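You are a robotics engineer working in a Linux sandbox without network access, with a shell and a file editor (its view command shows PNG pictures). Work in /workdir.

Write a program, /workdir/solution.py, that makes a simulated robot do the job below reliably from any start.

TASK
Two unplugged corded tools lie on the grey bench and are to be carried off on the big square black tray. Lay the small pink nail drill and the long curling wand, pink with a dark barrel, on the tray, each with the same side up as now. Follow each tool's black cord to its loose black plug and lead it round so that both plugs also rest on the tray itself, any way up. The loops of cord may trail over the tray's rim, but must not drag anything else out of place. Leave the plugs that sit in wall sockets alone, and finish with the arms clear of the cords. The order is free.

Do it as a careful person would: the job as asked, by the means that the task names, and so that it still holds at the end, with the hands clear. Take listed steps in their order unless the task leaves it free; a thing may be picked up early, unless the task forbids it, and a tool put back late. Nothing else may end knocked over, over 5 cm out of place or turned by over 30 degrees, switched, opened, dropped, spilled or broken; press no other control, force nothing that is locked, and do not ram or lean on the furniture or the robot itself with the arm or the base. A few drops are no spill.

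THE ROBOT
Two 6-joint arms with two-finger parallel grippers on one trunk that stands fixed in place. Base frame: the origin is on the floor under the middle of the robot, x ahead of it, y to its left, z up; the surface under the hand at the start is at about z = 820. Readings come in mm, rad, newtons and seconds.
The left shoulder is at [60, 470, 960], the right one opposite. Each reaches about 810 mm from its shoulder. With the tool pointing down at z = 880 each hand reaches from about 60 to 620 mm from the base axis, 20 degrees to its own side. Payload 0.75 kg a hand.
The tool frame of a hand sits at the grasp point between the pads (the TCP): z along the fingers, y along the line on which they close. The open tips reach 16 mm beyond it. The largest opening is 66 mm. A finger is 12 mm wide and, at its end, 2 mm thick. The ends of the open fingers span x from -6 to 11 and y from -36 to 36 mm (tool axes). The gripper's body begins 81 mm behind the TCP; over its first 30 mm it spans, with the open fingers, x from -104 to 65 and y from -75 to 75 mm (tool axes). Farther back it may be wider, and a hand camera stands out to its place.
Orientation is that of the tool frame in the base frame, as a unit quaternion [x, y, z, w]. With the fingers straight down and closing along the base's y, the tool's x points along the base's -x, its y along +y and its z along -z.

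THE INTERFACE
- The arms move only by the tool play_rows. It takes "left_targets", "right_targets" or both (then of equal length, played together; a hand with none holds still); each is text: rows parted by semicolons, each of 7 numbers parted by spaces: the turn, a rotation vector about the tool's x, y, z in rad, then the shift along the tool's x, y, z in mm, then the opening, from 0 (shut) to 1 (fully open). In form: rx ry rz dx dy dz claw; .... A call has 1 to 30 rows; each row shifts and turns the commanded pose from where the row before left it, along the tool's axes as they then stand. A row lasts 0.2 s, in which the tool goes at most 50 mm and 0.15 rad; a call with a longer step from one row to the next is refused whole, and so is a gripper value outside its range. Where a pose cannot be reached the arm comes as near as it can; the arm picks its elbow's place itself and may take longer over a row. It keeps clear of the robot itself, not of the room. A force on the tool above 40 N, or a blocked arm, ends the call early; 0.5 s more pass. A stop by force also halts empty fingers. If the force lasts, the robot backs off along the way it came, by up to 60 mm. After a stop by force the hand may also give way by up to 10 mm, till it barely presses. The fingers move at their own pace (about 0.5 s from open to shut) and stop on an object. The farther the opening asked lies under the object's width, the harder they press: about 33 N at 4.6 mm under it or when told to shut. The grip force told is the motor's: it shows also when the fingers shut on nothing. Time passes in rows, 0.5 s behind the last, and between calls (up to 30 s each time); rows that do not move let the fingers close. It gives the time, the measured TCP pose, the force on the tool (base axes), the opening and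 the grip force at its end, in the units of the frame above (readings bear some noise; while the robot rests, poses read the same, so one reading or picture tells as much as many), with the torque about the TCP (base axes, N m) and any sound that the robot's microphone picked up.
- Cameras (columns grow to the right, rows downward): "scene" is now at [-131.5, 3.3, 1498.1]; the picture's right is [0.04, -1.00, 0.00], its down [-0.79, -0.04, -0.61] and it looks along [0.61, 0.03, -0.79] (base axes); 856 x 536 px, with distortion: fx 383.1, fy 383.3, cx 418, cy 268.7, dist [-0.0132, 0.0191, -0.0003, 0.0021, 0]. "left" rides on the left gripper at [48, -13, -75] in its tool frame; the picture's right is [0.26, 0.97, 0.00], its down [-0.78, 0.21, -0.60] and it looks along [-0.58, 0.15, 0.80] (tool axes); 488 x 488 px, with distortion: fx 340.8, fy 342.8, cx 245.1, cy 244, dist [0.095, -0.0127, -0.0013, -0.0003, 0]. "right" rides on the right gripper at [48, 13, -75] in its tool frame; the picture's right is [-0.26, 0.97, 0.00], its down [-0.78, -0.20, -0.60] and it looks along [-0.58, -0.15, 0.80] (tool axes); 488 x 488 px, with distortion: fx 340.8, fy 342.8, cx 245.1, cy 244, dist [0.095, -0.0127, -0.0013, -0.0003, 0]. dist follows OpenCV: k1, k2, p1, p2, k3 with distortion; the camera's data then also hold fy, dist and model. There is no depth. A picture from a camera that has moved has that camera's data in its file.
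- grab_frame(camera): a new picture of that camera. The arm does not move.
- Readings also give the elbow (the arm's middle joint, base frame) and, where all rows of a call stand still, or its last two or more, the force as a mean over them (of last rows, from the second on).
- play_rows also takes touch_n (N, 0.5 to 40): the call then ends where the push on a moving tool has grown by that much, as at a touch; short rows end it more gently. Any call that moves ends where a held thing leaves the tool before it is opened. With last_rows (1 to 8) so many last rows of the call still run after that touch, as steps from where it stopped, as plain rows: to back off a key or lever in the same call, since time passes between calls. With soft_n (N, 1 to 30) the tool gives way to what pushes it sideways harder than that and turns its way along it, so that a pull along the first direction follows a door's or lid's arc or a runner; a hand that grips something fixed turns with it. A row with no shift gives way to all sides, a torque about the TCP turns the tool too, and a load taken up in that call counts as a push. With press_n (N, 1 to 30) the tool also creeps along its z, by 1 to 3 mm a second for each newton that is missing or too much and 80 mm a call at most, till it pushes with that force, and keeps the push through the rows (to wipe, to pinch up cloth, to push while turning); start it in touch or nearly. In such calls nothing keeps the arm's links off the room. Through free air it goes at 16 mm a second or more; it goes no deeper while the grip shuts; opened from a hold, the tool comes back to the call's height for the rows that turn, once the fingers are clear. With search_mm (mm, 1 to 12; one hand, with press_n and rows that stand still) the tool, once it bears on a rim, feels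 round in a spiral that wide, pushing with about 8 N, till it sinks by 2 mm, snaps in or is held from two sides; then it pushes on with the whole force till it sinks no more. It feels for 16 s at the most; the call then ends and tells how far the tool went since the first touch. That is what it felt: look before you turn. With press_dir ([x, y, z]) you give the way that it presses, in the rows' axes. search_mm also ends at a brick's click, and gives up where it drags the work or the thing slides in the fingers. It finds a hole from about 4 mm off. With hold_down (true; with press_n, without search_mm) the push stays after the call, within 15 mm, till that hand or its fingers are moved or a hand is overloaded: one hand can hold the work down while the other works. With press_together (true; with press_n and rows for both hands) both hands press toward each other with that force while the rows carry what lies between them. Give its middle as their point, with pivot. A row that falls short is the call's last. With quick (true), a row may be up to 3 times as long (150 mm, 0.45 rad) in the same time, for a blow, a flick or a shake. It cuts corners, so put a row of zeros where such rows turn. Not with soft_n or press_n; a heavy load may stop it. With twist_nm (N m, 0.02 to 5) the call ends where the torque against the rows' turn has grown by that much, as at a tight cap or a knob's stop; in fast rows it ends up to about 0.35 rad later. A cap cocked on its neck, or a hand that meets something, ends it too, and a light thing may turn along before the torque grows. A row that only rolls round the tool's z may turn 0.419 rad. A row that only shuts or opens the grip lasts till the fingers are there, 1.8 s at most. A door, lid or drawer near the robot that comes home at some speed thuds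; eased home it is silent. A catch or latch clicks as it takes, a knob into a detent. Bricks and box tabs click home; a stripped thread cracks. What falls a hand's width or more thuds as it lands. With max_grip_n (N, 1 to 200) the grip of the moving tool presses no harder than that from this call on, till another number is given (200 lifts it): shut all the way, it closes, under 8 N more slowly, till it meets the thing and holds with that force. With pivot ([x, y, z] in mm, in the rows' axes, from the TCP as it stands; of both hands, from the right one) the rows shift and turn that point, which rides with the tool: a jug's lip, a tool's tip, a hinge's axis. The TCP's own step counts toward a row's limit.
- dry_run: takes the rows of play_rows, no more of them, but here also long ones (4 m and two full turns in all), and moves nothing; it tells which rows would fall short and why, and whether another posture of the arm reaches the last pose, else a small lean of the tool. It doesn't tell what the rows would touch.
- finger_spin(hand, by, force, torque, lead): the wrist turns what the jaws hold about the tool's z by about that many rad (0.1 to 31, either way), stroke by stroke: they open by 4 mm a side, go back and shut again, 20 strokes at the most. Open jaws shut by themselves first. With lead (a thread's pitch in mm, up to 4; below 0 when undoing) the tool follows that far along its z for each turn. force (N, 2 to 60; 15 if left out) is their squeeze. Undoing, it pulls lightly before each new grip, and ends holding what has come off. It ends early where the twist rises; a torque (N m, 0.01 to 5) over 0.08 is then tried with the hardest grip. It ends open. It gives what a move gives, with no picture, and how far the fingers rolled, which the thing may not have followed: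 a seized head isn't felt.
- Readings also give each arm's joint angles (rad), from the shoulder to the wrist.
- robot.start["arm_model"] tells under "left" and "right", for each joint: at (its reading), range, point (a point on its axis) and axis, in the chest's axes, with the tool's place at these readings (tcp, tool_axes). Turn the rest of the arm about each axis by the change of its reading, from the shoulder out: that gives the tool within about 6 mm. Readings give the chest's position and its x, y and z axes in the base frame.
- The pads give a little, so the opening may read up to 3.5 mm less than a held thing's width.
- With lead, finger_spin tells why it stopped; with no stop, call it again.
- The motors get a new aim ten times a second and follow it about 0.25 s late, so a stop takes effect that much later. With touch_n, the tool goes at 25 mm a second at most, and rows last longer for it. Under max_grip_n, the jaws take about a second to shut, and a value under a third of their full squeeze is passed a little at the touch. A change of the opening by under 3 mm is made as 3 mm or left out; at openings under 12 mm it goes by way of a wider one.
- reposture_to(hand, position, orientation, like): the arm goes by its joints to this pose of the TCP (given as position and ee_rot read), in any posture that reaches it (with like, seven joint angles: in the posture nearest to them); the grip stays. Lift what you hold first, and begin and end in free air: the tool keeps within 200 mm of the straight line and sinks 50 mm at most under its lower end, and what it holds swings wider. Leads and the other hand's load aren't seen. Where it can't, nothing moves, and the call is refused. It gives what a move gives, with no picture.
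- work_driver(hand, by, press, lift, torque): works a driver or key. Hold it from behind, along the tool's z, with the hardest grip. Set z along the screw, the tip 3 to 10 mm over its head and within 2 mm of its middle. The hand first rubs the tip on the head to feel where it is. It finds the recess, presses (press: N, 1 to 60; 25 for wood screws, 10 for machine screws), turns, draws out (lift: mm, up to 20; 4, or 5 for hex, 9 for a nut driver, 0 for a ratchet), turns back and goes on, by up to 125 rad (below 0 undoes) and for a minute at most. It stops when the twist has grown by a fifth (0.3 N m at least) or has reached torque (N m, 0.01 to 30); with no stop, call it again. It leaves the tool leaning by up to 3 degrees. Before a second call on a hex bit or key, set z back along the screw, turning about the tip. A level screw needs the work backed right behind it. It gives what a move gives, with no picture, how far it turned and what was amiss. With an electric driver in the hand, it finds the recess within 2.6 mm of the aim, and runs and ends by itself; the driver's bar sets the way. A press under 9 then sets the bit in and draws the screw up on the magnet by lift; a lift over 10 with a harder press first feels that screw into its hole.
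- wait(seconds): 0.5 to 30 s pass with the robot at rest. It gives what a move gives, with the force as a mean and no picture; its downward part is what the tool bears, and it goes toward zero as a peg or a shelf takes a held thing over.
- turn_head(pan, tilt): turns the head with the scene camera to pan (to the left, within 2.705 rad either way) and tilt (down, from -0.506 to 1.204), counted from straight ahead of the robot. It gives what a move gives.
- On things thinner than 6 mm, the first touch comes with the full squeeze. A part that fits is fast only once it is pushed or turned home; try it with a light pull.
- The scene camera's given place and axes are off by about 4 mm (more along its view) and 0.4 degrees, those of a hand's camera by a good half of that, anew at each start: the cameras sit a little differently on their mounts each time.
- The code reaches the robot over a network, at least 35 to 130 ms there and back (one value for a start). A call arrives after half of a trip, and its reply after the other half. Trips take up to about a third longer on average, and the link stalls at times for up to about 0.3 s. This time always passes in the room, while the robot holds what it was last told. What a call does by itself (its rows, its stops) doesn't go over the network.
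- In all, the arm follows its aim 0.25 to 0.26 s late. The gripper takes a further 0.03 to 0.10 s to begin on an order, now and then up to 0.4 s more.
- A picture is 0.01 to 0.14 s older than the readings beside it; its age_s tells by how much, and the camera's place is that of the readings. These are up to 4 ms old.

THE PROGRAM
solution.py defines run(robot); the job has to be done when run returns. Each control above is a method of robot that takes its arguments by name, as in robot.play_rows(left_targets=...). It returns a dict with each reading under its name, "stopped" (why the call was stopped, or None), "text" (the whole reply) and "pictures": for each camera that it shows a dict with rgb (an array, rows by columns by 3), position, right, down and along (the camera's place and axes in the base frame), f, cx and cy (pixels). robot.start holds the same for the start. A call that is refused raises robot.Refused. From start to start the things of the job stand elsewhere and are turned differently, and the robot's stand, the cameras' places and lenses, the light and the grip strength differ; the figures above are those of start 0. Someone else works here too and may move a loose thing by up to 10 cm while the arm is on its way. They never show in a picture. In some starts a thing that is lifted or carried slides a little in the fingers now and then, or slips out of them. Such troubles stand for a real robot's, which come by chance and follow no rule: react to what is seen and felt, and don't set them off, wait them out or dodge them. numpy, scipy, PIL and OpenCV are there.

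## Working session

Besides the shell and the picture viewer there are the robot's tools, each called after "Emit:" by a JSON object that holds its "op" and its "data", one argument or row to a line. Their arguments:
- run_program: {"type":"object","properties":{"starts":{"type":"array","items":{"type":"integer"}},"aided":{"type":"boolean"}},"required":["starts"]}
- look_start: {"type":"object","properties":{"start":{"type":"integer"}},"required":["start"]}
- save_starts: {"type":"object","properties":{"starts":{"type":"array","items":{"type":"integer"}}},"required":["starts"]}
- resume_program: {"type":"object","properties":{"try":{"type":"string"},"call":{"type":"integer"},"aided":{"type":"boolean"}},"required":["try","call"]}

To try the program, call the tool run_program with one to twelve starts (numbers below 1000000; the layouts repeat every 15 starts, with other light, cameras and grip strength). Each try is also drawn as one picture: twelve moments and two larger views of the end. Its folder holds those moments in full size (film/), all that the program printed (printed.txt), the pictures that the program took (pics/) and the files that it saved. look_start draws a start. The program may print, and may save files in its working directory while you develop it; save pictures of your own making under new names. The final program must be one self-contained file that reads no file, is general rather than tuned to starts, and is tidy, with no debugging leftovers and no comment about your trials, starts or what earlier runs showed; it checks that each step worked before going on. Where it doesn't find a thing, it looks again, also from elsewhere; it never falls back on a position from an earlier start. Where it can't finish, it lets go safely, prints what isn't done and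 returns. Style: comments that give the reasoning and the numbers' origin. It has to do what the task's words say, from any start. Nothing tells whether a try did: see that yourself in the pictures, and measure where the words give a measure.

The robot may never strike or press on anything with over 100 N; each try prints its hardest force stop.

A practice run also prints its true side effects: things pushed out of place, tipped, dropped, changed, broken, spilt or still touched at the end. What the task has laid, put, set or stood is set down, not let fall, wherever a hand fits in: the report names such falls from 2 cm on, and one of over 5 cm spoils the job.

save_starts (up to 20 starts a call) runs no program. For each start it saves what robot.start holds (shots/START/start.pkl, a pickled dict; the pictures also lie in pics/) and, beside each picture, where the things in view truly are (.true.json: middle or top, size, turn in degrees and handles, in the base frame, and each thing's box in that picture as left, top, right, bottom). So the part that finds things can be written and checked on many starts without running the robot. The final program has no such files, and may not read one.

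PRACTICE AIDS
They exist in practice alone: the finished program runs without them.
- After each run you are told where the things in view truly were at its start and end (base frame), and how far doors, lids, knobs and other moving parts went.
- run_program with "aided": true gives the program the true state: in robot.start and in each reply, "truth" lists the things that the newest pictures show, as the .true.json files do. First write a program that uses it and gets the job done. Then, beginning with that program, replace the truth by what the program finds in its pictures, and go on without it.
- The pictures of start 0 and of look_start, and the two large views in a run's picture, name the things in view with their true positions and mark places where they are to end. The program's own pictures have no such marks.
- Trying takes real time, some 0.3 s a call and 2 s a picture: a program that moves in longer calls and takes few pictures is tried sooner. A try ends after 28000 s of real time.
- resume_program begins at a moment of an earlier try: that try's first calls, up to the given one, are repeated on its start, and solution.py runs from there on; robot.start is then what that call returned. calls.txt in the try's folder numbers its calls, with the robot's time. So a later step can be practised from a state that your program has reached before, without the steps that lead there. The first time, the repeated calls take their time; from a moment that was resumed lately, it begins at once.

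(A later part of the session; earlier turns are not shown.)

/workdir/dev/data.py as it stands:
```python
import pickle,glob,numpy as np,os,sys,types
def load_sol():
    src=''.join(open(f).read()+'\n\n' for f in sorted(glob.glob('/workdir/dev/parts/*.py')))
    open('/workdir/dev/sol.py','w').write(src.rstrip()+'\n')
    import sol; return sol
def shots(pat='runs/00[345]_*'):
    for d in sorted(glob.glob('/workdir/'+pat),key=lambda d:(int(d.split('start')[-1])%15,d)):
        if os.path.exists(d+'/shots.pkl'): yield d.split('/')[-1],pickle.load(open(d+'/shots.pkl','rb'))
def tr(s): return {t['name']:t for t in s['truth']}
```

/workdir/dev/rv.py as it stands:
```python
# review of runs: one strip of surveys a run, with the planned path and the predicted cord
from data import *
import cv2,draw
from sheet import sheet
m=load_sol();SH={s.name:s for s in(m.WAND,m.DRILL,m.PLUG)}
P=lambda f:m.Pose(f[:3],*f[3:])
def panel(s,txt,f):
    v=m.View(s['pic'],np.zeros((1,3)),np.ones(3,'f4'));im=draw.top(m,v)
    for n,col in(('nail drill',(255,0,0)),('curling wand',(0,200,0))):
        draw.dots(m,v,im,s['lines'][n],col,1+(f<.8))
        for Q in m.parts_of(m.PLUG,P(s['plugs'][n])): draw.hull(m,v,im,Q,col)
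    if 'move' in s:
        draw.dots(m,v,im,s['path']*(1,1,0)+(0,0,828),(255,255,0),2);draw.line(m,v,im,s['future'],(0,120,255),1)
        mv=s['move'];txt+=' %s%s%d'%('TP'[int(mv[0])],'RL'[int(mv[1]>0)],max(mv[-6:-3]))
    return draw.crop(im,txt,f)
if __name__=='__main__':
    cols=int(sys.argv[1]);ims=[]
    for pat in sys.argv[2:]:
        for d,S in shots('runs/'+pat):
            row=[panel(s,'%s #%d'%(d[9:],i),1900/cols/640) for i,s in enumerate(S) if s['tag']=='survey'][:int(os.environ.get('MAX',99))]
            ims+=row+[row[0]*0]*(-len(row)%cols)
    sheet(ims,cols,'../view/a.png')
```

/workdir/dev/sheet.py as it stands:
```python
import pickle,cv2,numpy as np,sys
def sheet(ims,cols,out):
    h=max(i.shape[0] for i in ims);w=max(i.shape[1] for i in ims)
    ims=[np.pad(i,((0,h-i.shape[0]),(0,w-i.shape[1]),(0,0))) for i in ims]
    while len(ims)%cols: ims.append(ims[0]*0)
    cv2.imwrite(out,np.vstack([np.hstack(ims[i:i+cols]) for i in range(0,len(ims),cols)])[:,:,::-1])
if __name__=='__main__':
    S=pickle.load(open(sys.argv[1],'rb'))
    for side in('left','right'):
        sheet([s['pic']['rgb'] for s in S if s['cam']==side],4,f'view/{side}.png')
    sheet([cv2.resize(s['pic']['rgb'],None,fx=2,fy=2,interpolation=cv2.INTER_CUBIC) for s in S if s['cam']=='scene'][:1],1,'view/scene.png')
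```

```bash
cd /workdir/dev && cat parts/75_plan.py parts/80_arm.py
```

```text
# ---------------------------------------------------------------- planning
# Costs are rough risks: about 1 for any move at all, 10 for a sure failure.

# A move is a row of numbers: which end of the cord (0 tool, 1 plug) and which arm; whether
# the hand is turned by half a turn, whether the thing turns the long way round, and whether
# it is first led round the scale; the fingers' lean along the thing, and across it at the
# start and at the goal; the goal; the heights over the start, midway and over the goal; the
# midway point's shift and extra turn.
(END, SIDE, FLIP, LONG_WAY, LED_ROUND, PITCH, ROLL, GOAL_ROLL, GOAL_X, GOAL_Y, GOAL_YAW,
 LIFT, VIA_Z, DESCENT, VIA_X, VIA_Y, VIA_YAW) = range(17)
MUTATION = np.array([[0, 0, 0, 0, 0, .05, .02, .02, 5, 5, .05, 20, 25, 10, 25, 25, .15],
                     [0, 0, 0, 0, 0, .08, .04, .06, 12, 12, .25, 35, 40, 25, 40, 40, .3]])
CLEARANCE = 62.0    # lifts a thing's underside over the tallest of the others, 45 mm
HOVER = np.array([25.0, 0.0, -100.0])   # from here, in its own axes, the hand has a thing in full view
HOPELESS = 60.0     # no plan that costs as much is tried
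BASE_EDGE = 200.0   # a loop that comes nearer than this touches the robot's base


def hand_paths(bench, shape, positions, yaws, moves, spacing=None, count=None):
    """The TCP's positions and axes along each move of things that lie at these poses."""
    m = moves.T
    spin = wrap(m[GOAL_YAW] - yaws)
    spin = spin - 2 * np.pi * np.sign(spin) * m[LONG_WAY]
    goal = np.stack([m[GOAL_X], m[GOAL_Y], np.zeros_like(spin)], -1)
    # A thing that is held rolled lands on one foot, some 20 mm from its middle.
    goal[:, 2] = (np.where(outside(bench.survey.tray, TRAY_SIZE, goal) < 0, TRAY_FLOOR, BENCH_Z)
                  + shape.rest + 20 * np.abs(m[GOAL_ROLL]))
    start, goal = positions + turn_z(yaws) @ shape.grasp, goal + turn_z(yaws + spin) @ shape.grasp
    ends = np.stack([np.c_[start, yaws, m[ROLL]], np.c_[goal, yaws + spin, m[GOAL_ROLL]]], 1)
    corners = np.array([[1, 0], [1, 0], [0.5, 0.5], [0, 1], [0, 1]]) @ ends
    corners[:, 1:4, 2] += moves[:, [LIFT, VIA_Z, DESCENT]]
    corners[:, 2, [0, 1, 3]] += moves[:, [VIA_X, VIA_Y, VIA_YAW]]
    if m[LED_ROUND].all():
        corners = corners[:, [0, 1] + [1] * len(bench.way_round) + [2, 3, 4]]
        corners[:, 2:-3, :3] = bench.way_round
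    legs = np.diff(corners, axis=1)
    spans = length(legs * (1, 1, 1, 110, 110)) + 1e-6
    count = count or int(spans.sum(1).max() / spacing) + 2
    run = np.outer(spans.sum(1), np.linspace(0, 1, count))[..., None] - (np.cumsum(spans, 1) - spans)[:, None]
    path = corners[:, :1] + np.clip(run / spans[:, None], 0, 1) @ legs
    held = turn(np.outer(m[PITCH], (0, 1, 0))) @ turn_z(np.pi * m[FLIP]) @ DOWN
    axes = turn_z(path[..., 3]) @ turn(path[..., 4:] * (1, 0, 0)) @ held[:, None]
    return path[..., :3], within_reach(m[SIDE][:, None], path[..., :3], axes)


class Futures(Cords):
    """Cords, each with the poses of its two ends and the moves that led there."""

    FIELDS = Cords.FIELDS + ("places", "yaws", "moves", "cost")

    def __init__(self, shape, poses, points):
        super().__init__(shape, poses[0], points)
        self.places = np.array([[pose.position for pose in poses]])
        self.yaws = np.array([[pose.yaw for pose in poses]])
        self.moves, self.cost = np.zeros((1, 0, 17)), np.zeros(1)

    def feelers(self):
        """Points every half link along the cords; the last is at the plug's underside."""
        nodes = self.nodes()
        points = np.repeat(nodes, 2, 1)[:, :-1]
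        points[:, 1::2] = (nodes[:, 1:] + nodes[:, :-1]) / 2
        points[:, -1, 2] -= self.radii[-1] - CORD_RADIUS
        return points


class History:
    """What the robot remembers of one cord."""

    def __init__(self):
        self.first_rest = None  # the shape in which it first lay
        self.plan = ()          # what is left of the last plan
        self.last_end = None    # the end that was moved last
        self.detours = 0        # moves that brought nothing onto the tray
        self.touch_ups = 2      # moves that may yet be spent on its loop alone


class Planner:
    """Searches for up to three moves that bring one tool and its plug onto the tray."""

    def __init__(self, survey, shape, history, rng, wand=None):
        """`wand` is where the wand is going to lie, if the drill goes first."""
        self.shapes, self.tray, self.wand = (shape, PLUG), survey.tray, wand
        self.bench, self.front_edge = Bench(survey, shape), survey.front_edge
        self.history, self.rng = history, rng
        self.goes_first = not all(survey.on_tray(DRILL if shape is WAND else WAND))
        self.done = np.array(survey.on_tray(shape))
        poses = survey.tools[shape], survey.plugs[shape]
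        self.now = now = Futures(shape, poses, self.bench.cord)
        if history.first_rest is None:
            history.first_rest = now.rest
        now.rest = np.float32(turn(MEMORY * turn_between(now.rest, history.first_rest)) @ now.rest)
        for _ in range(3):
            now.settle(self.bench.ground, pull=np.float32(30))
        now.stuck = now.nodes()[..., :2]

    def random_moves(self, end, count, staging):
        """Moves onto the tray or, for staging, to some other place on the bench."""
        rng, moves = self.rng, np.zeros((count, 17))
        shape, m = self.shapes[end], moves.T

        def sometimes(share, values):
            return values * (rng.random(values.shape[-1]) < share)

        m[END], m[SIDE], m[FLIP] = end, rng.choice([-1, 1], count), rng.choice(2, count)
        m[LONG_WAY], m[GOAL_YAW] = rng.random(count) < 0.12, rng.uniform(-np.pi, np.pi, count)
        m[PITCH] = rng.normal(0, 0.3 - 0.1 * end, count)
        for column in (ROLL, GOAL_ROLL):
            m[column] = sometimes(0.3, rng.uniform(-0.26, 0.26, count))
        m[[LIFT, VIA_Z]] = CLEARANCE + sometimes(0.4 + 0.4 * end, rng.uniform(0, 160 + 140 * end, (2, count)))
        m[[VIA_X, VIA_Y, VIA_YAW]] = sometimes(0.6, rng.normal(0, (80, 80, 0.4), (count, 3)).T)
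        goals = self.tray.place(rng.uniform(-110, 110, (count, 3)))
        if staging:
            goals = (self.now.places[0, end] * 2 + self.tray.position) / 3 + rng.normal(0, 120, (count, 3))
        elif shape is WAND:     # it only fits along a diagonal; its middle is 80 mm up its axis
            m[GOAL_YAW] = self.tray.yaw + (rng.choice(4, count) + 0.5) * np.pi / 2 + rng.normal(0, 0.08, count)
            goals = (self.tray.position - along(m[GOAL_YAW]) * rng.normal(80, 10, (count, 1))
                     + rng.normal(0, 7, (count, 3)))
        moves[:, [GOAL_X, GOAL_Y]] = goals[:, :2]
        # Some go high above a point of the cord first, which lifts it off what it lies round.
        over = rng.random(count) < 0.15 + 0.15 * end
        via = self.now.nodes()[0, rng.integers(LINKS, size=count)] - (self.now.places[0, end] + goals) / 2
        via += np.c_[rng.normal(0, 60, (count, 2)), rng.uniform(120 + 60 * end, 300 + 300 * end, count)]
        moves[np.ix_(over, [VIA_X, VIA_Y, VIA_Z])] = via[over]
        m[DESCENT] = CLEARANCE + sometimes(0.5, rng.random(count) * (m[VIA_Z] - CLEARANCE))
        return moves

    def goal_cost(self, futures, end, moves):
        """Is there room for the thing, and for the fingers beside it, where it is to go?"""
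        shape, goals, yaws = self.shapes[end], moves[:, [GOAL_X, GOAL_Y, END]] * (1, 1, 0), moves[:, GOAL_YAW]
        discs = discs_at(shape, goals, yaws)
        margin = tray_margin(self.tray, shape, discs)
        cost = np.where(margin > 0, 5 * ramp(margin, 18 + 14 * end, 0) ** 2, np.inf)
        free = ((self.bench.room[cell_of(discs)] - discs[..., 2]).min(-1) > 12)
        cost[free] = 0.0
        cost += (0.8 + 2.5 * self.history.detours) * (free | self.done[end])
        fingers = [shape.grasp * (1, 0, 0) + (0, side * (shape.size[1] / 2 + 6), 9) for side in (-1, 1)]
        bulk = np.hstack([discs, fingers @ turn_z(yaws).swapaxes(1, 2) + goals[:, None]])
        partner = discs_at(self.shapes[1 - end], futures.places[:, 1 - end], futures.yaws[:, 1 - end])
        room = np.minimum(gaps(bulk, partner), gaps(bulk, self.bench.others)).min(1)
        if self.wand is not None:
            room = np.minimum(room, gaps(bulk, discs_at(WAND, self.wand.position, self.wand.yaw)).min(1) - 6)
        on_cord = ramp(gaps(discs, self.bench.other_cord).min(1), 12, -4)
        return cost + np.where(room > -4, 5 * ramp(room, 20, -4) ** 2, np.inf) + 2.5 * on_cord

    def hand_cost(self, futures, end, moves, count):
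        """Can the arm make the move, with a sound grasp and without touching anything?"""
        shape, yaws = self.shapes[end], futures.yaws[:, end]
        positions, axes = hand_paths(self.bench, shape, futures.places[:, end], yaws, moves, count=count)
        turned = axes @ axes[:, :1].swapaxes(-1, -2)
        lean, roll = np.arccos(-axes[:, [0, -1], 2, 2].clip(-1, 1)), np.abs(axes[:, [0, -1], 2, 1])
        dip = np.abs((turned[:, -1, 2] * along(yaws)).sum(-1))
        cost = strain(moves[:, SIDE, None], positions, axes) + (0.8 * lean ** 2 + 8 * ramp(lean, 0.7, 1.0)).sum(1)
        # A tool has to land nearly level, or it tips over; a plug may land any way up.
        limits = {DRILL: (0.26, 0.1), WAND: (0.2, 0.04), PLUG: (0.6, 0.6)}[shape]
        cost += ((roll / limits[0]) ** 2).sum(1) * 0.7 + (dip / limits[1]) ** 2
        if count == 2:
            return cost
        hovers = positions[:, [0, -1]] + axes[:, [0, -1]] @ HOVER
        hands = (np.hstack([positions, hovers])[:, :, None]
                 + HAND_POINTS @ np.hstack([axes, axes[:, [0, -1]]]).swapaxes(-1, -2))
        underside = (shape.discs * (1, 1, 0) - shape.rest * UP - shape.grasp) @ turn_z(yaws).swapaxes(1, 2)
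        load = positions[:, :, None] + underside[:, None] @ turned.swapaxes(-1, -2)
        aloft = positions[..., 2] > positions[:, [0, -1], 2].max(1, keepdims=True) + CLEARANCE - 8
        cost += self.bench.bumping(hands, 10) + self.bench.bumping(load + ~aloft[..., None, None] * 1e3 * UP, 18)
        # Should it slip, it had better fall onto the bare bench.
        cost += 3 * ramp(positions[..., 0] - self.front_edge, 70, 0).mean(1)
        cost += 30 * self.bench.drag[cell_of(positions)].mean(1)
        return cost

    def advance(self, futures, end, moves):
        """Play these moves on the model, in place, and add what they cost."""
        shape, bench, f = self.shapes[end], self.bench, futures
        f.cost = f.cost + 1 + self.goal_cost(f, end, moves) + self.hand_cost(f, end, moves, 14)
        last_end = f.moves[0, -1, END] if f.moves.size else self.history.last_end
        f.moves = np.hstack([f.moves, moves[:, None]])
        steps = 56 if moves[0, LED_ROUND] else 28 + 8 * end
        positions, axes = hand_paths(bench, shape, f.places[:, end], f.yaws[:, end], moves, count=steps)
        f.cost += ((0.002 if end else 0.008) * (positions[..., 2].max(1) - positions[:, 0, 2] - CLEARANCE)
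                   + 0.0005 * length(np.diff(positions, axis=1)).sum(1))      # low and short is safest
        turned = axes @ axes[:, :1].swapaxes(-1, -2)
        point, frame = (f.nodes()[:, -1], f.frames[:, -1]) if end else (f.root, f.root_axes)
        points = np.float32(positions + (turned @ (point - positions[:, 0])[:, None, :, None])[..., 0])
        frames = np.float32(turned @ frame[:, None])
        tool, before, plug_before = discs_at(self.shapes[0], f.places[:, 0], f.yaws[:, 0]), f.feelers(), f.nodes()[:, -1]
        hanging = before[..., 0].min(1) < self.front_edge - 20
        if not end:     # only the plug can be lifted high enough to take a loop off the scale
            f.cost += 8 * bench.lasso(before)
        if end != last_end:     # where a cord crosses its tool, what was moved last lies on top
            f.cost += 4 * ramp(gaps(as_discs(before[:, 4:]), tool).min(1), 0, -8)
        for k in range(1, steps):
            if not end:
                f.root, f.root_axes = points[:, k], frames[:, k]
            f.settle(bench.ground, (points[:, k], frames[:, k]) if end else None)
            after = f.feelers()
            f.cost += bench.rubbing(before, after)
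            f.cost += bench.nearing(before, after)
            if end:     # the cord must not sweep its own tool along
                low = ramp(after[:, 4::2, 2] - BENCH_Z, 45, 25) * (gaps(as_discs(after[:, 4::2]), tool[:, ::2]) < 8)
                f.cost += 0.02 * (low * length(after - before)[:, 4::2]).max(1)
            f.cost += 0.1 * ramp(after[..., 0].min(1), BASE_EDGE, BASE_EDGE - 100) * (k > 16)
            f.cost += 0.2 * ramp(length(f.moments()[:, 1:]).max(1), 9e4, 2e5) + ramp(f.tension[:, 8], 900, 3000)
            f.cost += 2 * ramp(f.shove, 400, 2400)      # 1 N is some 1400 mm of cord
            before = after
        f.cost += self.release_cost(f, end)
        for _ in range(3):
            f.settle(bench.ground)
        f.cost += bench.rubbing(before, f.feelers())
        if not end:
            f.places[:, 0, :2], f.yaws[:, 0] = moves[:, [GOAL_X, GOAL_Y]], moves[:, GOAL_YAW]
            # Near the bench's edge, a plug that is dragged may fall. The model has no loops
            # that hang over that edge; they pull on the plug far sooner.
            dragged = ramp(length(f.nodes()[:, -1] - plug_before), 10, 100)
            f.cost += dragged + 8 * ramp(plug_before[:, 0] - self.front_edge, 200, 40) * np.maximum(dragged, hanging)
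        f.places[:, 1, :2] += (f.nodes()[:, -1] - plug_before)[:, :2]
        f.yaws[:, 1] = heading(f.frames[:, -1, :, 0])
        f.cost += self.resting_cost(f)
        return f

    def release_cost(self, futures, end):
        """Will the strained cord roll or turn its tool, or fling its plug, once that is let go?
        The limits are the model's figures at which the real cords begin to."""
        moments = futures.moments()
        roll, _, yaw = np.abs(moments[:, :1] @ futures.root_axes)[:, 0].T / (2 if self.shapes[0] is WAND else 1)
        cost = 3 * ramp(roll, 8e3, 3e4) ** 2
        cost += 2 * ramp(yaw, 2e4, 1e5) ** 2
        cost += 2 * ramp(length(moments[:, -1]), 2e4, 1e5) * end
        cost += (futures.energy() / 5e4) ** 2
        return cost

    def resting_cost(self, futures):
        """What is amiss with the way in which cord and plug lie after a move."""
        feelers, plug = futures.feelers(), futures.places[:, 1]
        tool = discs_at(self.shapes[0], futures.places[:, 0], futures.yaws[:, 0])
        cord = as_discs(feelers)
        return (4.0 * self.bench.lasso(feelers)
                + 1.0 * ramp(gaps(cord[:, 4:], tool).min(1), 10, -5)
                + 1.5 * ramp(length((feelers[:, :-6] - plug[:, None])[..., :2]).min(1), 50, 25)
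                + (2.0 if self.goes_first else 0.7) * ramp(gaps(cord, self.bench.others).min(1), 25, 0)
                + 0.5 * ramp(gaps(cord, self.bench.other_cord).min(1), 25, 5)
                + 4.0 * ramp(plug[:, 0] - min(self.front_edge + 30, self.now.places[0, 1, 0] - 5), 0, -25))

    def final_cost(self, futures):
        """What is amiss if this is how the pair is left."""
        nodes = np.hstack([futures.places[:, :1], futures.nodes()])
        nearest = nodes[:, 1:, 0].min(1) - BASE_EDGE
        cost = 4 * ramp(nearest, 75, 0) ** 2 + 3 * ramp(nearest, 0, -100)
        cost += 3 * ramp(nodes[..., 2].max(1) - BENCH_Z, 80, 250)   # a high arch may yet fall over
        inside = ramp(outside(self.tray, TRAY_SIZE, nodes), 10, -20)
        cost += 0.05 * inside.sum(1)
        if self.goes_first:     # the wand parts the tray: its own plug goes right, the drill left
            origin, yaw = ((self.wand.position[None], np.array([self.wand.yaw])) if self.wand is not None
                           else (futures.places[:, 0], futures.yaws[:, 0]))
            left = along(yaw + np.pi / 2) * np.sign(np.cos(yaw))[:, None]
            offset = ((nodes - origin[:, None]) * left[:, None]).sum(-1)
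            trespass = inside * (ramp(offset, 10, 50) if self.shapes[0] is WAND else ramp(offset, 50, 10))
            cost += 0.5 * trespass.sum(1) + 2.5 * trespass[:, [0, -1]].sum(1)
        return cost

    def missing(self, futures):
        """For each future and each end of the cord, how surely it is not yet on the tray."""
        off = np.stack([ramp(tray_margin(self.tray, shape, discs_at(shape, futures.places[:, end],
                                                                    futures.yaws[:, end])), 6, -12)
                        for end, shape in enumerate(self.shapes)], 1)
        moved = (futures.moves[..., END, None] == (0, 1)).any(1)
        unchanged = length(futures.places - self.now.places) < 8
        return np.where(moved, off, np.where(self.done, off * ~unchanged, 1.0))

    def total(self, futures):
        return futures.cost + self.final_cost(futures) + 8 * self.missing(futures).sum(1)

    def promise(self, futures):
        """Like total(), for plans that are still to be continued."""
        return futures.cost + 0.3 * self.final_cost(futures) + 2 * self.missing(futures).sum(1)

    def branch(self, parents, end, staging, count):
        """So many futures one move on, sifted by the cheap tests first; or None."""
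        moves = self.random_moves(end, 120 * count, staging)
        moves[:, LED_ROUND] = end and parents is self.now and self.bench.lasso(parents.feelers())[0] > 0.3
        index = self.rng.integers(len(parents.cost), size=len(moves))
        cost = 0.6 * self.rng.gumbel(size=len(moves))       # keeps the choice varied
        tests = ((self.goal_cost, 30), (lambda *a: self.hand_cost(*a, 2), 4), (lambda *a: self.hand_cost(*a, 14), 1))
        for test, keep in tests:
            cost = cost + test(SimpleNamespace(places=parents.places[index], yaws=parents.yaws[index]), end, moves)
            best = np.argsort(cost)[:min(keep * count, (cost < 20).sum())]
            cost, moves, index = cost[best], moves[best], index[best]
            if not len(best):
                return None
        return self.advance(parents.take(index), end, moves)

    def replay(self, plans):
        """Play whole plans, all with the same order of ends, each on a slightly different cord."""
        futures = self.now.take(np.zeros(len(plans), int))
        futures.stiffness *= np.float32(self.rng.lognormal(0, 0.3, len(plans)))
        futures.friction *= np.float32(self.rng.lognormal(0, 0.3, futures.friction.shape))
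        futures.rest = np.float32(turn(self.rng.normal(0, 0.04, (len(plans), LINKS, 3))) @ futures.rest)
        for moves in plans.swapaxes(0, 1):
            self.advance(futures, int(moves[0, END]), moves)
        return futures

    def judge(self, plans, measure, repeats):
        """The least cost, as a mean over so many cords, and the eight best plans in order."""
        costs = np.nan_to_num(measure(self.replay(np.repeat(plans, repeats, 0))), nan=HOPELESS)
        costs = np.minimum(costs, HOPELESS).reshape(-1, repeats).mean(1)
        return costs.min(), plans[np.argsort(costs)[:8]]

    def breed(self, plans, measure):
        """Mix and vary good plans once, and judge the outcome."""
        rng, ends = self.rng, plans[0, :, END].astype(int)
        varied, mates = plans[rng.integers(len(plans), size=(2, 64))]
        alike = ((varied == mates)[..., :PITCH].all(-1)
                 & (np.abs(varied - mates)[..., GOAL_YAW] < 0.7) & (rng.random(varied.shape[:2]) < 0.5))
        varied[alike] = (varied[alike] + mates[alike]) / 2
        varied += (rng.normal(size=varied.shape) * MUTATION[ends] * rng.lognormal(0, 0.5, (64, len(ends), 1))
                   * (rng.random(varied.shape) < 0.35))
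        varied[..., LIFT:DESCENT + 1] = np.maximum(varied[..., LIFT:DESCENT + 1], CLEARANCE)
        plans = np.vstack([plans, self.judge(varied, measure, 1)[1]])
        return self.judge(plans, measure, 3)

    def explore(self, effort):
        """A beam search. For each promising order of ends: (cost, the best plans)."""
        found, level, bound = [], [self.now], HOPELESS
        for _ in range(3):
            children = []
            for parents in level:
                order = parents.moves[0, :, END].tolist()
                lacking = self.missing(parents).min(0) > 0.9
                for end, staging in ((0, False), (1, False), (0, True), (1, True)):
                    left = lacking[1 - end] + int(staging)
                    if (len(order) + 1 + left > 3 or parents.cost.min() + 1.4 * (1 + left) > bound
                            or staging and (end in order or not lacking[end])):
                        continue
                    futures = self.branch(parents, end, staging, effort * (110 if lacking[end] else 60))
                    if futures is None:
                        continue
                    measure = self.promise if left else self.total
                    cost, plans = self.judge(futures.moves[np.argsort(measure(futures))[:12]], measure, 2)
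                    if not left:
                        found.append((cost, plans))
                        bound = min(bound, cost)
                    elif not order:     # a first move that is hard to get right is worth refining
                        better = plans
                        for _ in range(4 * (effort - 1)):
                            better = self.breed(better, measure)[1]
                        plans = np.vstack([plans, better])
                    children.append(self.replay(plans))
            level = sorted(children, key=lambda f: (self.missing(f).min(0) > 0.9).sum())
        return found

    def search(self):
        """(cost, moves) of the best plan found; no moves if the pair is best left as it is.
        The riskier the best plan so far, the longer the search goes on."""
        def ranked(entries):
            return sorted(entries, key=lambda entry: entry[0])

        best = (self.total(self.now)[0] if self.done.all() else HOPELESS, [()])
        kept = [(0.0, self.history.plan[None])] if len(self.history.plan) else []
        for effort in (1, 2, 3):
            herds = kept + ranked(self.explore(effort))[:3]
            for size in np.repeat((4, 3, 2, 1, 1), (effort + 2) // 2):
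                herds = ranked(self.breed(plans, self.total) for _, plans in herds[:size])
                herds = [herd for herd in herds if herd[0] < 1.3 * herds[0][0]]
            kept = ranked(self.judge(plans, self.total, 10) for _, plans in herds)[:1]
            best = ranked([best] + kept)[0]
            note("  attempt", [(round(float(c), 1), p[0, :, END].astype(int).tolist()) for c, p in kept])  #DEV
            if best[0] < 2.5 * (~self.done).sum() + 2 * effort:
                break
        return best[0], best[1][0]
# ---------------------------------------------------------------- moving the arms

FULL_OPENING = 66.0
ROW_TURN = 0.14         # a row may turn by 0.15 rad at most
PARK = np.array([260.0, 0.0, 160.0])    # from the shoulder: there the arm hides none of the things


class Stopped(Exception):
    pass


class Arm:
    """Rows are steps from the commanded pose, so that is kept here beside the measured one."""

    def __init__(self, robot, side):
        self.robot, self.side, self.name = robot, side, "left" if side > 0 else "right"
        self.read(robot.start)
        self.aim, self.aim_axes, self.opening = self.position, self.axes, FULL_OPENING

    def read(self, reply):
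        self.position = np.array(reply[self.name + "_position"], float)
        self.axes = Rotation.from_quat(reply[self.name + "_ee_rot"]).as_matrix()
        self.width = reply[self.name + "_grip_width"]
        self.reply = reply  #DEV

    def play(self, rows):
        for first in range(0, len(rows), 30):
            text = ";".join(" ".join("%.5f" % value for value in (*row, self.opening / FULL_OPENING))
                            for row in rows[first:first + 30])
            reply = self.robot.play_rows(**{self.name + "_targets": text})
            self.read(reply)
            note("   ", self.name, reply["time_s"], self.aim.round(), (self.position - self.aim).round(1), "F", reply[self.name + "_force"], "w", self.width, "q", np.array(reply[self.name + "_joint angles"]), reply["stopped"] or "")  #DEV
            if reply["stopped"]:
                self.stop(reply["stopped"])
        # The soft joints give by up to 35 mm and 0.06 rad; much more is a pose out of reach.
        if (length(self.position - self.aim) > 55
                or Rotation.from_matrix(self.axes.T @ self.aim_axes).magnitude() > 0.2):
            self.stop("the arm fell short")

    def stop(self, reason):
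        self.aim, self.aim_axes = self.position, self.axes
        raise Stopped(reason)

    def follow(self, positions, axes, step):
        """Go through these poses, by at most `step` mm a row."""
        rows = []
        for position, frame in zip(positions, axes):
            spin, shift = Rotation.from_matrix(self.aim_axes.T @ frame).as_rotvec(), position - self.aim
            count = int(max(length(spin) / ROW_TURN, length(shift) / step) - 1e-3) + 1
            rows += [(*spin / count, *shift @ self.aim_axes @ turn(spin * k / count) / count)
                     for k in range(count)]
            self.aim, self.aim_axes = position, frame
        self.play(rows)

    def arrive(self, position, axes, step):
        """Go on downward to a pose. The arm trails its aim by the same few mm as long as
        it keeps its direction, so the aim is set off by that much."""
        self.follow([position + self.aim - self.position], [axes], step)

    def swing(self, position, axes):
        """Go straight through free air, turning the way round that the wrist's roll allows."""
        change, ways = axes @ self.aim_axes.T, []
        short = np.arctan2(change[1, 0] - change[0, 1], change[0, 0] + change[1, 1])
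        for spin in (short, short - np.copysign(2 * np.pi, short)):
            tilt = Rotation.from_matrix(turn_z(-spin) @ change).as_rotvec()
            count = int(max((abs(spin) + length(tilt)) / ROW_TURN, length(position - self.aim) / 40)) + 2
            shares = np.linspace(0, 1, count)
            positions = self.aim + np.outer(shares, position - self.aim)
            frames = turn_z(shares * spin) @ turn(np.outer(shares, tilt)) @ self.aim_axes
            ways.append((positions[1:], within_reach(self.side, positions, frames)[1:]))
        self.follow(*min(ways, key=lambda way: posture(self.side, *way)[3].max()), 40)

    def set_opening(self, opening):
        self.opening = min(opening, FULL_OPENING)
        self.play([(0.0,) * 6] * 2)

    def park(self):
        """Draw the empty fingers out along themselves, rise and go to the parking place."""
        place = shoulder_of(self.side) + PARK
        for _ in range(3):
            try:
                if self.aim[2] < BENCH_Z + 110:
                    back = self.aim - np.outer((45, 90), self.aim_axes[:, 2]) + np.outer((0, 45), UP)
                    self.follow(back, [self.aim_axes, within_reach(self.side, back[1], self.aim_axes)], 25)
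                self.opening = FULL_OPENING
                self.swing(place, DOWN)
                return
            except Stopped:
                continue
        # Elbow up, facing ahead, with the wrist bent down and unturned.
        self.read(self.robot.reposture_to(hand=self.name, position=place.tolist(), orientation=[0, 1, 0, 0],
                                          like=[0, -0.3, 0, 1.7, 0, 1.7, 0]))
        self.aim, self.aim_axes = self.position, self.axes
```

Emit:
{"op": "run_program", "data": {
  "starts": [48,59,53,49],
  "aided": true
}}

```text
start 48: the program ran to its end; ended at 559 s after 150 calls; force stops 0; side effects: none; picture: runs/012_start48/film.png
truly, at the start (base frame, mm): nail drill middle [341.0, 296.0, 834.0], turned 92.0 degrees; serving tray middle [439.0, 44.0, 827.0], turned 177.0 degrees; curling wand middle [476.0, -178.0, 841.0], turned -87.0 degrees; curling wand plug middle [471.0, -346.0, 841.0], turned -28.0 degrees; nail drill plug middle [695.0, 342.0, 841.0], turned -94.0 degrees; nail drill switch middle [342.0, 293.0, 851.0], turned to -12.0 degrees (shut -12.0, open 12.0); curling wand switch middle [545.0, -174.0, 865.0], turned to -12.0 degrees (shut -12.0, open 12.0); nail drill bit middle [338.0, 394.0, 834.0], turned to -0.0 degrees (shut 0.0, open 360.0); nail drill cord middle [367.0, 419.0, 823.0]; colour mixer paddle middle [712.0, 205.0, 1083.0], turned to 0.0 degrees (shut 0.0, open 360.0); colour mixer switch middle [654.0, 143.0, 841.0], turned to -12.0 degrees (shut -12.0, open 12.0); colour scale tare button middle [554.0, -430.0, 839.0], slid to -0.0 (shut 0.0, open 2.0)
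truly, at the end (base frame, mm): nail drill middle [377.0, 85.0, 838.0], turned 50.0 degrees; serving tray middle [439.0, 43.0, 827.0], turned 177.0 degrees; curling wand middle [462.0, 54.0, 845.0], turned -43.0 degrees; curling wand plug middle [473.0, -32.0, 847.0], turned -1.0 degrees; nail drill plug middle [536.0, 19.0, 844.0], turned -160.0 degrees; sectioning clip lever middle [530.0, 545.0, 832.0], turned to -0.0 degrees (shut 0.0, open 30.0); colour scale tare button middle [554.0, -430.0, 839.0], slid to -0.0 (shut 0.0, open 2.0); sectioning clip middle [530.0, 545.0, 821.0], turned -93.0 degrees; nail drill cord middle [416.0, 233.0, 841.0]; sectioning clip lever middle [558.0, 545.0, 832.0], turned to -0.0 degrees (shut 0.0, open 30.0); sectioning clip middle [558.0, 545.0, 821.0], turned -91.0 degrees; sectioning clip lever middle [530.0, 655.0, 832.0], turned to -0.0 degrees (shut 0.0, open 30.0); sectioning clip middle [530.0, 655.0, 821.0], turned -92.0 degrees; sectioning clip lever middle [558.0, 655.0, 832.0], turned to -0.0 degrees (shut 0.0, open 30.0); sectioning clip middle [558.0, 655.0, 821.0], turned -85.0 degrees; nail drill bit middle [439.0, 160.0, 838.0], turned to 0.0 degrees (shut 0.0, open 360.0)
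truly, parts that move: nail drill switch turns from -12 (shut) to 12 (open) degrees: -12 at the start, -12 to -12 on the way, -12 at the end; curling wand switch turns from -12 (shut) to 12 (open) degrees: -12 at the start, -12 to -12 on the way, -12 at the end; nail drill bit turns from 0 (shut) to 360 (open) degrees: -0 at the start, -0 to -0 on the way, 0 at the end; colour mixer paddle turns from 0 (shut) to 360 (open) degrees: 0 at the start, 0 to 0 on the way, 0 at the end; colour mixer switch turns from -12 (shut) to 12 (open) degrees: -12 at the start, -12 to -12 on the way, -12 at the end; colour scale tare button slides from 0 (shut) to 2 (open) mm: -0 at the start, -0 to -0 on the way, -0 at the end; sectioning clip lever turns from 0 (shut) to 30 (open) degrees: -0 at the start, -0 to -0 on the way, -0 at the end; sectioning clip lever turns from 0 (shut) to 30 (open) degrees: -0 at the start, -0 to -0 on the way, -0 at the end
Both tools and both plugs lie on the tray.

start 59: the program ran to its end; ended at 243 s after 74 calls; force stops 0; side effects: none; picture: runs/012_start59/film.png
truly, at the start (base frame, mm): nail drill middle [353.0, 254.0, 834.0], turned 105.0 degrees; serving tray middle [470.0, 0.0, 827.0], turned 0.0 degrees; curling wand middle [508.0, -273.0, 841.0], turned -84.0 degrees; curling wand plug middle [469.0, -438.0, 841.0], turned 67.0 degrees; nail drill plug middle [544.0, 376.0, 841.0], turned -113.0 degrees; nail drill switch middle [354.0, 251.0, 851.0], turned to -12.0 degrees (shut -12.0, open 12.0); nail drill bit middle [328.0, 348.0, 834.0], turned to -0.0 degrees (shut 0.0, open 360.0); curling wand switch middle [577.0, -266.0, 865.0], turned to -12.0 degrees (shut -12.0, open 12.0); nail drill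 cord middle [271.0, 364.0, 796.0]; colour mixer paddle middle [712.0, 155.0, 1083.0], turned to 0.0 degrees (shut 0.0, open 360.0); colour mixer switch middle [654.0, 93.0, 841.0], turned to -12.0 degrees (shut -12.0, open 12.0); colour scale tare button middle [554.0, -480.0, 839.0], slid to -0.0 (shut 0.0, open 2.0)
truly, at the end (base frame, mm): nail drill middle [498.0, 74.0, 838.0], turned 33.0 degrees; serving tray middle [470.0, 0.0, 827.0], turned 0.0 degrees; curling wand middle [446.0, -17.0, 845.0], turned -132.0 degrees; curling wand plug middle [406.0, 67.0, 840.0], turned -6.0 degrees; nail drill plug middle [515.0, 6.0, 845.0], turned 132.0 degrees; sectioning clip lever middle [530.0, 495.0, 832.0], turned to -0.0 degrees (shut 0.0, open 30.0); sectioning clip middle [530.0, 495.0, 821.0], turned -93.0 degrees; colour scale tare button middle [554.0, -479.0, 839.0], slid to -0.0 (shut 0.0, open 2.0); sectioning clip lever middle [558.0, 495.0, 832.0], turned to -0.0 degrees (shut 0.0, open 30.0); sectioning clip lever middle [530.0, 605.0, 832.0], turned to -0.0 degrees (shut 0.0, open 30.0); sectioning clip middle [558.0, 495.0, 821.0], turned -91.0 degrees; sectioning clip middle [530.0, 605.0, 821.0], turned -92.0 degrees; sectioning clip lever middle [558.0, 605.0, 832.0], turned to -0.0 degrees (shut 0.0, open 30.0); sectioning clip middle [558.0, 605.0, 821.0], turned -85.0 degrees; curling wand cord middle [406.0, -178.0, 836.0]; colour scale middle [640.0, -425.0, 829.0], turned -90.0 degrees
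truly, parts that move: nail drill switch turns from -12 (shut) to 12 (open) degrees: -12 at the start, -12 to -12 on the way, -12 at the end; nail drill bit turns from 0 (shut) to 360 (open) degrees: -0 at the start, -0 to -0 on the way, 0 at the end; curling wand switch turns from -12 (shut) to 12 (open) degrees: -12 at the start, -12 to -12 on the way, -12 at the end; colour mixer paddle turns from 0 (shut) to 360 (open) degrees: 0 at the start, 0 to 0 on the way, 0 at the end; colour mixer switch turns from -12 (shut) to 12 (open) degrees: -12 at the start, -12 to -12 on the way, -12 at the end; colour scale tare button slides from 0 (shut) to 2 (open) mm: -0 at the start, -0 to -0 on the way, -0 at the end; sectioning clip lever turns from 0 (shut) to 30 (open) degrees: -0 at the start, -0 to -0 on the way, -0 at the end; sectioning clip lever turns from 0 (shut) to 30 (open) degrees: -0 at the start, -0 to -0 on the way, -0 at the end
Both tools and both plugs lie on the tray.

start 53: the program ran to its end; ended at 305 s after 88 calls; force stops 0; side effects: none; picture: runs/012_start53/film.png
truly, at the start (base frame, mm): nail drill middle [367.0, 238.0, 834.0], turned -11.0 degrees; serving tray middle [420.0, 0.0, 827.0], turned 0.0 degrees; curling wand middle [357.0, -197.0, 841.0], turned -91.0 degrees; curling wand plug middle [466.0, -303.0, 841.0], turned -171.0 degrees; nail drill plug middle [613.0, 338.0, 841.0], turned -135.0 degrees; curling wand switch middle [426.0, -199.0, 865.0], turned to -12.0 degrees (shut -12.0, open 12.0); nail drill switch middle [363.0, 238.0, 851.0], turned to -12.0 degrees (shut -12.0, open 12.0); nail drill bit middle [462.0, 219.0, 834.0], turned to 0.0 degrees (shut 0.0, open 360.0); colour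 mixer paddle middle [662.0, 155.0, 1083.0], turned to 0.0 degrees (shut 0.0, open 360.0); colour mixer switch middle [604.0, 93.0, 841.0], turned to -12.0 degrees (shut -12.0, open 12.0); curling wand cord middle [636.0, -207.0, 828.0]; nail drill cord middle [410.0, 499.0, 831.0]; sectioning clip lever middle [480.0, 495.0, 832.0], turned to -0.0 degrees (shut 0.0, open 30.0); sectioning clip middle [480.0, 495.0, 821.0], turned -93.0 degrees; sectioning clip lever middle [508.0, 495.0, 832.0], turned to -0.0 degrees (shut 0.0, open 30.0); sectioning clip middle [508.0, 495.0, 821.0], turned -91.0 degrees
truly, at the end (base frame, mm): nail drill middle [446.0, 91.0, 838.0], turned -9.0 degrees; serving tray middle [420.0, 0.0, 827.0], turned 0.0 degrees; curling wand middle [418.0, -1.0, 845.0], turned -140.0 degrees; curling wand plug middle [400.0, -76.0, 852.0], turned 174.0 degrees; nail drill plug middle [332.0, 16.0, 845.0], turned -178.0 degrees; sectioning clip lever middle [480.0, 495.0, 832.0], turned to -0.0 degrees (shut 0.0, open 30.0); colour scale tare button middle [504.0, -480.0, 839.0], slid to -0.0 (shut 0.0, open 2.0); sectioning clip middle [480.0, 495.0, 821.0], turned -93.0 degrees; sectioning clip lever middle [508.0, 495.0, 832.0], turned to -0.0 degrees (shut 0.0, open 30.0); sectioning clip lever middle [474.0, 597.0, 832.0], turned to -0.0 degrees (shut 0.0, open 30.0); sectioning clip middle [508.0, 495.0, 821.0], turned -91.0 degrees; nail drill cord middle [369.0, 262.0, 837.0]; sectioning clip middle [474.0, 597.0, 821.0], turned -94.0 degrees; sectioning clip lever middle [506.0, 602.0, 832.0], turned to -0.0 degrees (shut 0.0, open 30.0); sectioning clip middle [506.0, 602.0, 821.0], turned -87.0 degrees; colour scale middle [590.0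, -425.0, 829.0], turned -90.0 degrees
truly, parts that move: curling wand switch turns from -12 (shut) to 12 (open) degrees: -12 at the start, -12 to -12 on the way, -12 at the end; nail drill switch turns from -12 (shut) to 12 (open) degrees: -12 at the start, -12 to -12 on the way, -12 at the end; nail drill bit turns from 0 (shut) to 360 (open) degrees: 0 at the start, 0 to 0 on the way, -0 at the end; colour mixer paddle turns from 0 (shut) to 360 (open) degrees: 0 at the start, 0 to 0 on the way, 0 at the end; colour mixer switch turns from -12 (shut) to 12 (open) degrees: -12 at the start, -12 to -12 on the way, -12 at the end; sectioning clip lever turns from 0 (shut) to 30 (open) degrees: -0 at the start, -0 to -0 on the way, -0 at the end; sectioning clip lever turns from 0 (shut) to 30 (open) degrees: -0 at the start, -0 to -0 on the way, -0 at the end; sectioning clip lever turns from 0 (shut) to 30 (open) degrees: -0 at the start, -0 to -0 on the way, -0 at the end
Both tools and both plugs lie on the tray.

start 49: the program ran to its end; ended at 295 s after 89 calls; force stops 0; side effects: none; picture: runs/012_start49/film.png
truly, at the start (base frame, mm): nail drill middle [444.0, 230.0, 834.0], turned -18.0 degrees; serving tray middle [418.0, -17.0, 827.0], turned 171.0 degrees; curling wand middle [566.0, -336.0, 841.0], turned 88.0 degrees; curling wand plug middle [355.0, -335.0, 841.0], turned -47.0 degrees; nail drill plug middle [611.0, 242.0, 841.0], turned -133.0 degrees; nail drill switch middle [441.0, 230.0, 851.0], turned to -12.0 degrees (shut -12.0, open 12.0); curling wand cord middle [331.0, -199.0, 838.0]; nail drill bit middle [537.0, 199.0, 834.0], turned to -0.0 degrees (shut 0.0, open 360.0); curling wand switch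 middle [497.0, -334.0, 865.0], turned to -12.0 degrees (shut -12.0, open 12.0); colour mixer paddle middle [712.0, 105.0, 1083.0], turned to 0.0 degrees (shut 0.0, open 360.0); colour mixer switch middle [654.0, 43.0, 841.0], turned to -12.0 degrees (shut -12.0, open 12.0); nail drill cord middle [475.0, 440.0, 827.0]; sectioning clip lever middle [530.0, 445.0, 832.0], turned to -0.0 degrees (shut 0.0, open 30.0); sectioning clip middle [530.0, 445.0, 821.0], turned -93.0 degrees; sectioning clip lever middle [558.0, 445.0, 832.0], turned to -0.0 degrees (shut 0.0, open 30.0); sectioning clip middle [558.0, 445.0, 821.0], turned -91.0 degrees
truly, at the end (base frame, mm): nail drill middle [452.0, 50.0, 838.0], turned -34.0 degrees; serving tray middle [418.0, -17.0, 827.0], turned 171.0 degrees; curling wand middle [417.0, -13.0, 845.0], turned -146.0 degrees; curling wand plug middle [341.0, -91.0, 844.0], turned 127.0 degrees; nail drill plug middle [519.0, 67.0, 845.0], turned -139.0 degrees; sectioning clip lever middle [498.0, 389.0, 832.0], turned to -0.0 degrees (shut 0.0, open 30.0); sectioning clip middle [498.0, 390.0, 822.0], turned -104.0 degrees; sectioning clip lever middle [530.0, 440.0, 832.0], turned to -0.0 degrees (shut 0.0, open 30.0); sectioning clip middle [530.0, 441.0, 821.0], turned -92.0 degrees; colour scale tare button middle [554.0, -530.0, 839.0], slid to -0.0 (shut 0.0, open 2.0); sectioning clip lever middle [558.0, 445.0, 832.0], turned to -0.0 degrees (shut 0.0, open 30.0); nail drill cord middle [448.0, 267.0, 829.0]; sectioning clip lever middle [557.0, 554.0, 832.0], turned to -0.0 degrees (shut 0.0, open 30.0); sectioning clip middle [558.0, 445.0, 821.0], turned -91.0 degrees; sectioning clip middle [557.0, 554.0, 821.0], turned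 -87.0 degrees; curling wand cord middle [378.0, -206.0, 840.0]
truly, parts that move: nail drill switch turns from -12 (shut) to 12 (open) degrees: -12 at the start, -12 to -12 on the way, -12 at the end; nail drill bit turns from 0 (shut) to 360 (open) degrees: -0 at the start, -0 to -0 on the way, 0 at the end; curling wand switch turns from -12 (shut) to 12 (open) degrees: -12 at the start, -12 to -12 on the way, -12 at the end; colour mixer paddle turns from 0 (shut) to 360 (open) degrees: 0 at the start, 0 to 0 on the way, 0 at the end; colour mixer switch turns from -12 (shut) to 12 (open) degrees: -12 at the start, -12 to -12 on the way, -12 at the end; sectioning clip lever turns from 0 (shut) to 30 (open) degrees: -0 at the start, -0 to -0 on the way, -0 at the end; sectioning clip lever turns from 0 (shut) to 30 (open) degrees: -0 at the start, -0 to -0 on the way, -0 at the end; sectioning clip lever turns from 0 (shut) to 30 (open) degrees: -0 at the start, -0 to -0 on the way, -0 at the end
Both tools and both plugs lie on the tray.
```

```bash
cd /workdir/dev && python ev.py '012*'; for s in 48 59 53 49; do echo == $s; grep -E "SURVEY|PLAN|NO GRASP|STOP" ../runs/012_start$s/log.txt | cut -c1-120; done; MAX=10 python rv.py 4 '012_start48'
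```

```text
48 moves 6 nograsp 5 stop 0 | W m122 z845 t0 f824; D m80 z838 t0 f824; wp m71 z847 t20 f819; dp m46 z844 t26 f815;
49 moves 5 nograsp 0 stop 0 | W m141 z845 t0 f824; D m73 z838 t1 f824; wp m59 z844 t23 f816; dp m46 z845 t8 f821; [clip 63mm -11° t0]
53 moves 5 nograsp 0 stop 0 | W m143 z845 t1 f822; D m54 z838 t0 f824; wp m69 z852 t145 f824; dp m57 z845 t10 f820; [clip 10mm -2° t0]
59 moves 4 nograsp 0 stop 0 | W m121 z845 t1 f821; D m71 z838 t0 f824; wp m78 z840 t45 f811; dp m100 z845 t8 f821;
== 48
SURVEY 0 ('curl', 0, 0, 428) ('nail', 0, 0, 176)
PLAN curling wand 13.67 
SURVEY 6 ('curl', 0, 0, 476) ('nail', 0, 0, 180)
PLAN curling wand 9.00 
NO GRASP
SURVEY 8 ('curl', 0, 0, 488) ('nail', 0, 0, 180)
PLAN curling wand 8.44 
NO GRASP
SURVEY 11 ('curl', 0, 0, 476) ('nail', 0, 0, 180)
PLAN curling wand 7.66 
NO GRASP
SURVEY 13 ('curl', 0, 0, 504) ('nail', 0, 0, 180)
PLAN curling wand 7.56 
NO GRASP
SURVEY 16 ('curl', 0, 0, 480) ('nail', 0, 0, 180)
PLAN curling wand 7.21 
SURVEY 20 ('curl', 0, 1, 412) ('nail', 0, 0, 180)
PLAN curling wand 7.86 
SURVEY 24 ('curl', 1, 0, 364) ('nail', 0, 0, 180)
PLAN curling wand 1.93 
NO GRASP
SURVEY 26 ('curl', 1, 0, 388) ('nail', 0, 0, 180)
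PLAN curling wand 1.74 
SURVEY 30 ('curl', 1, 1, 472) ('nail', 0, 0, 180)
PLAN nail drill 6.65 
SURVEY 34 ('curl', 1, 1, 472) ('nail', 1, 0, 236)
PLAN nail drill 4.52 
SURVEY 38 ('curl', 1, 1, 472) ('nail', 1, 1, 264)
== 59
SURVEY 0 ('curl', 0, 0, 512) ('nail', 0, 0, 112)
PLAN curling wand 17.27 
SURVEY 6 ('curl', 0, 1, 444) ('nail', 0, 0, 112)
PLAN curling wand 7.11 
SURVEY 10 ('curl', 1, 1, 296) ('nail', 0, 0, 112)
PLAN nail drill 7.01 
SURVEY 14 ('curl', 1, 1, 296) ('nail', 1, 0, 172)
PLAN nail drill 3.48 
SURVEY 18 ('curl', 1, 1, 296) ('nail', 1, 1, 400)
== 53
SURVEY 0 ('curl', 0, 0, 480) ('nail', 0, 0, 292)
PLAN curling wand 3.44 
SURVEY 6 ('curl', 1, 0, 476) ('nail', 0, 0, 288)
PLAN curling wand 14.69 
SURVEY 10 ('curl', 1, 0, 476) ('nail', 0, 0, 288)
PLAN curling wand 5.20 
SURVEY 14 ('curl', 1, 1, 404) ('nail', 0, 0, 288)
PLAN nail drill 11.00 
SURVEY 18 ('curl', 1, 1, 404) ('nail', 1, 0, 308)
PLAN nail drill 5.00 
SURVEY 22 ('curl', 1, 1, 408) ('nail', 1, 1, 280)
== 49
SURVEY 0 ('curl', 0, 0, 260) ('nail', 0, 0, 328)
PLAN curling wand 5.11 
SURVEY 6 ('curl', 1, 0, 268) ('nail', 0, 0, 328)
PLAN curling wand 3.21 
SURVEY 10 ('curl', 1, 1, 264) ('nail', 0, 0, 328)
PLAN nail drill 9.25 
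SURVEY 14 ('curl', 1, 1, 264) ('nail', 0, 0, 284)
PLAN nail drill 6.87 
SURVEY 18 ('curl', 1, 1, 260) ('nail', 0, 1, 276)
PLAN nail drill 5.08 
SURVEY 22 ('curl', 1, 1, 264) ('nail', 1, 1, 324)
```

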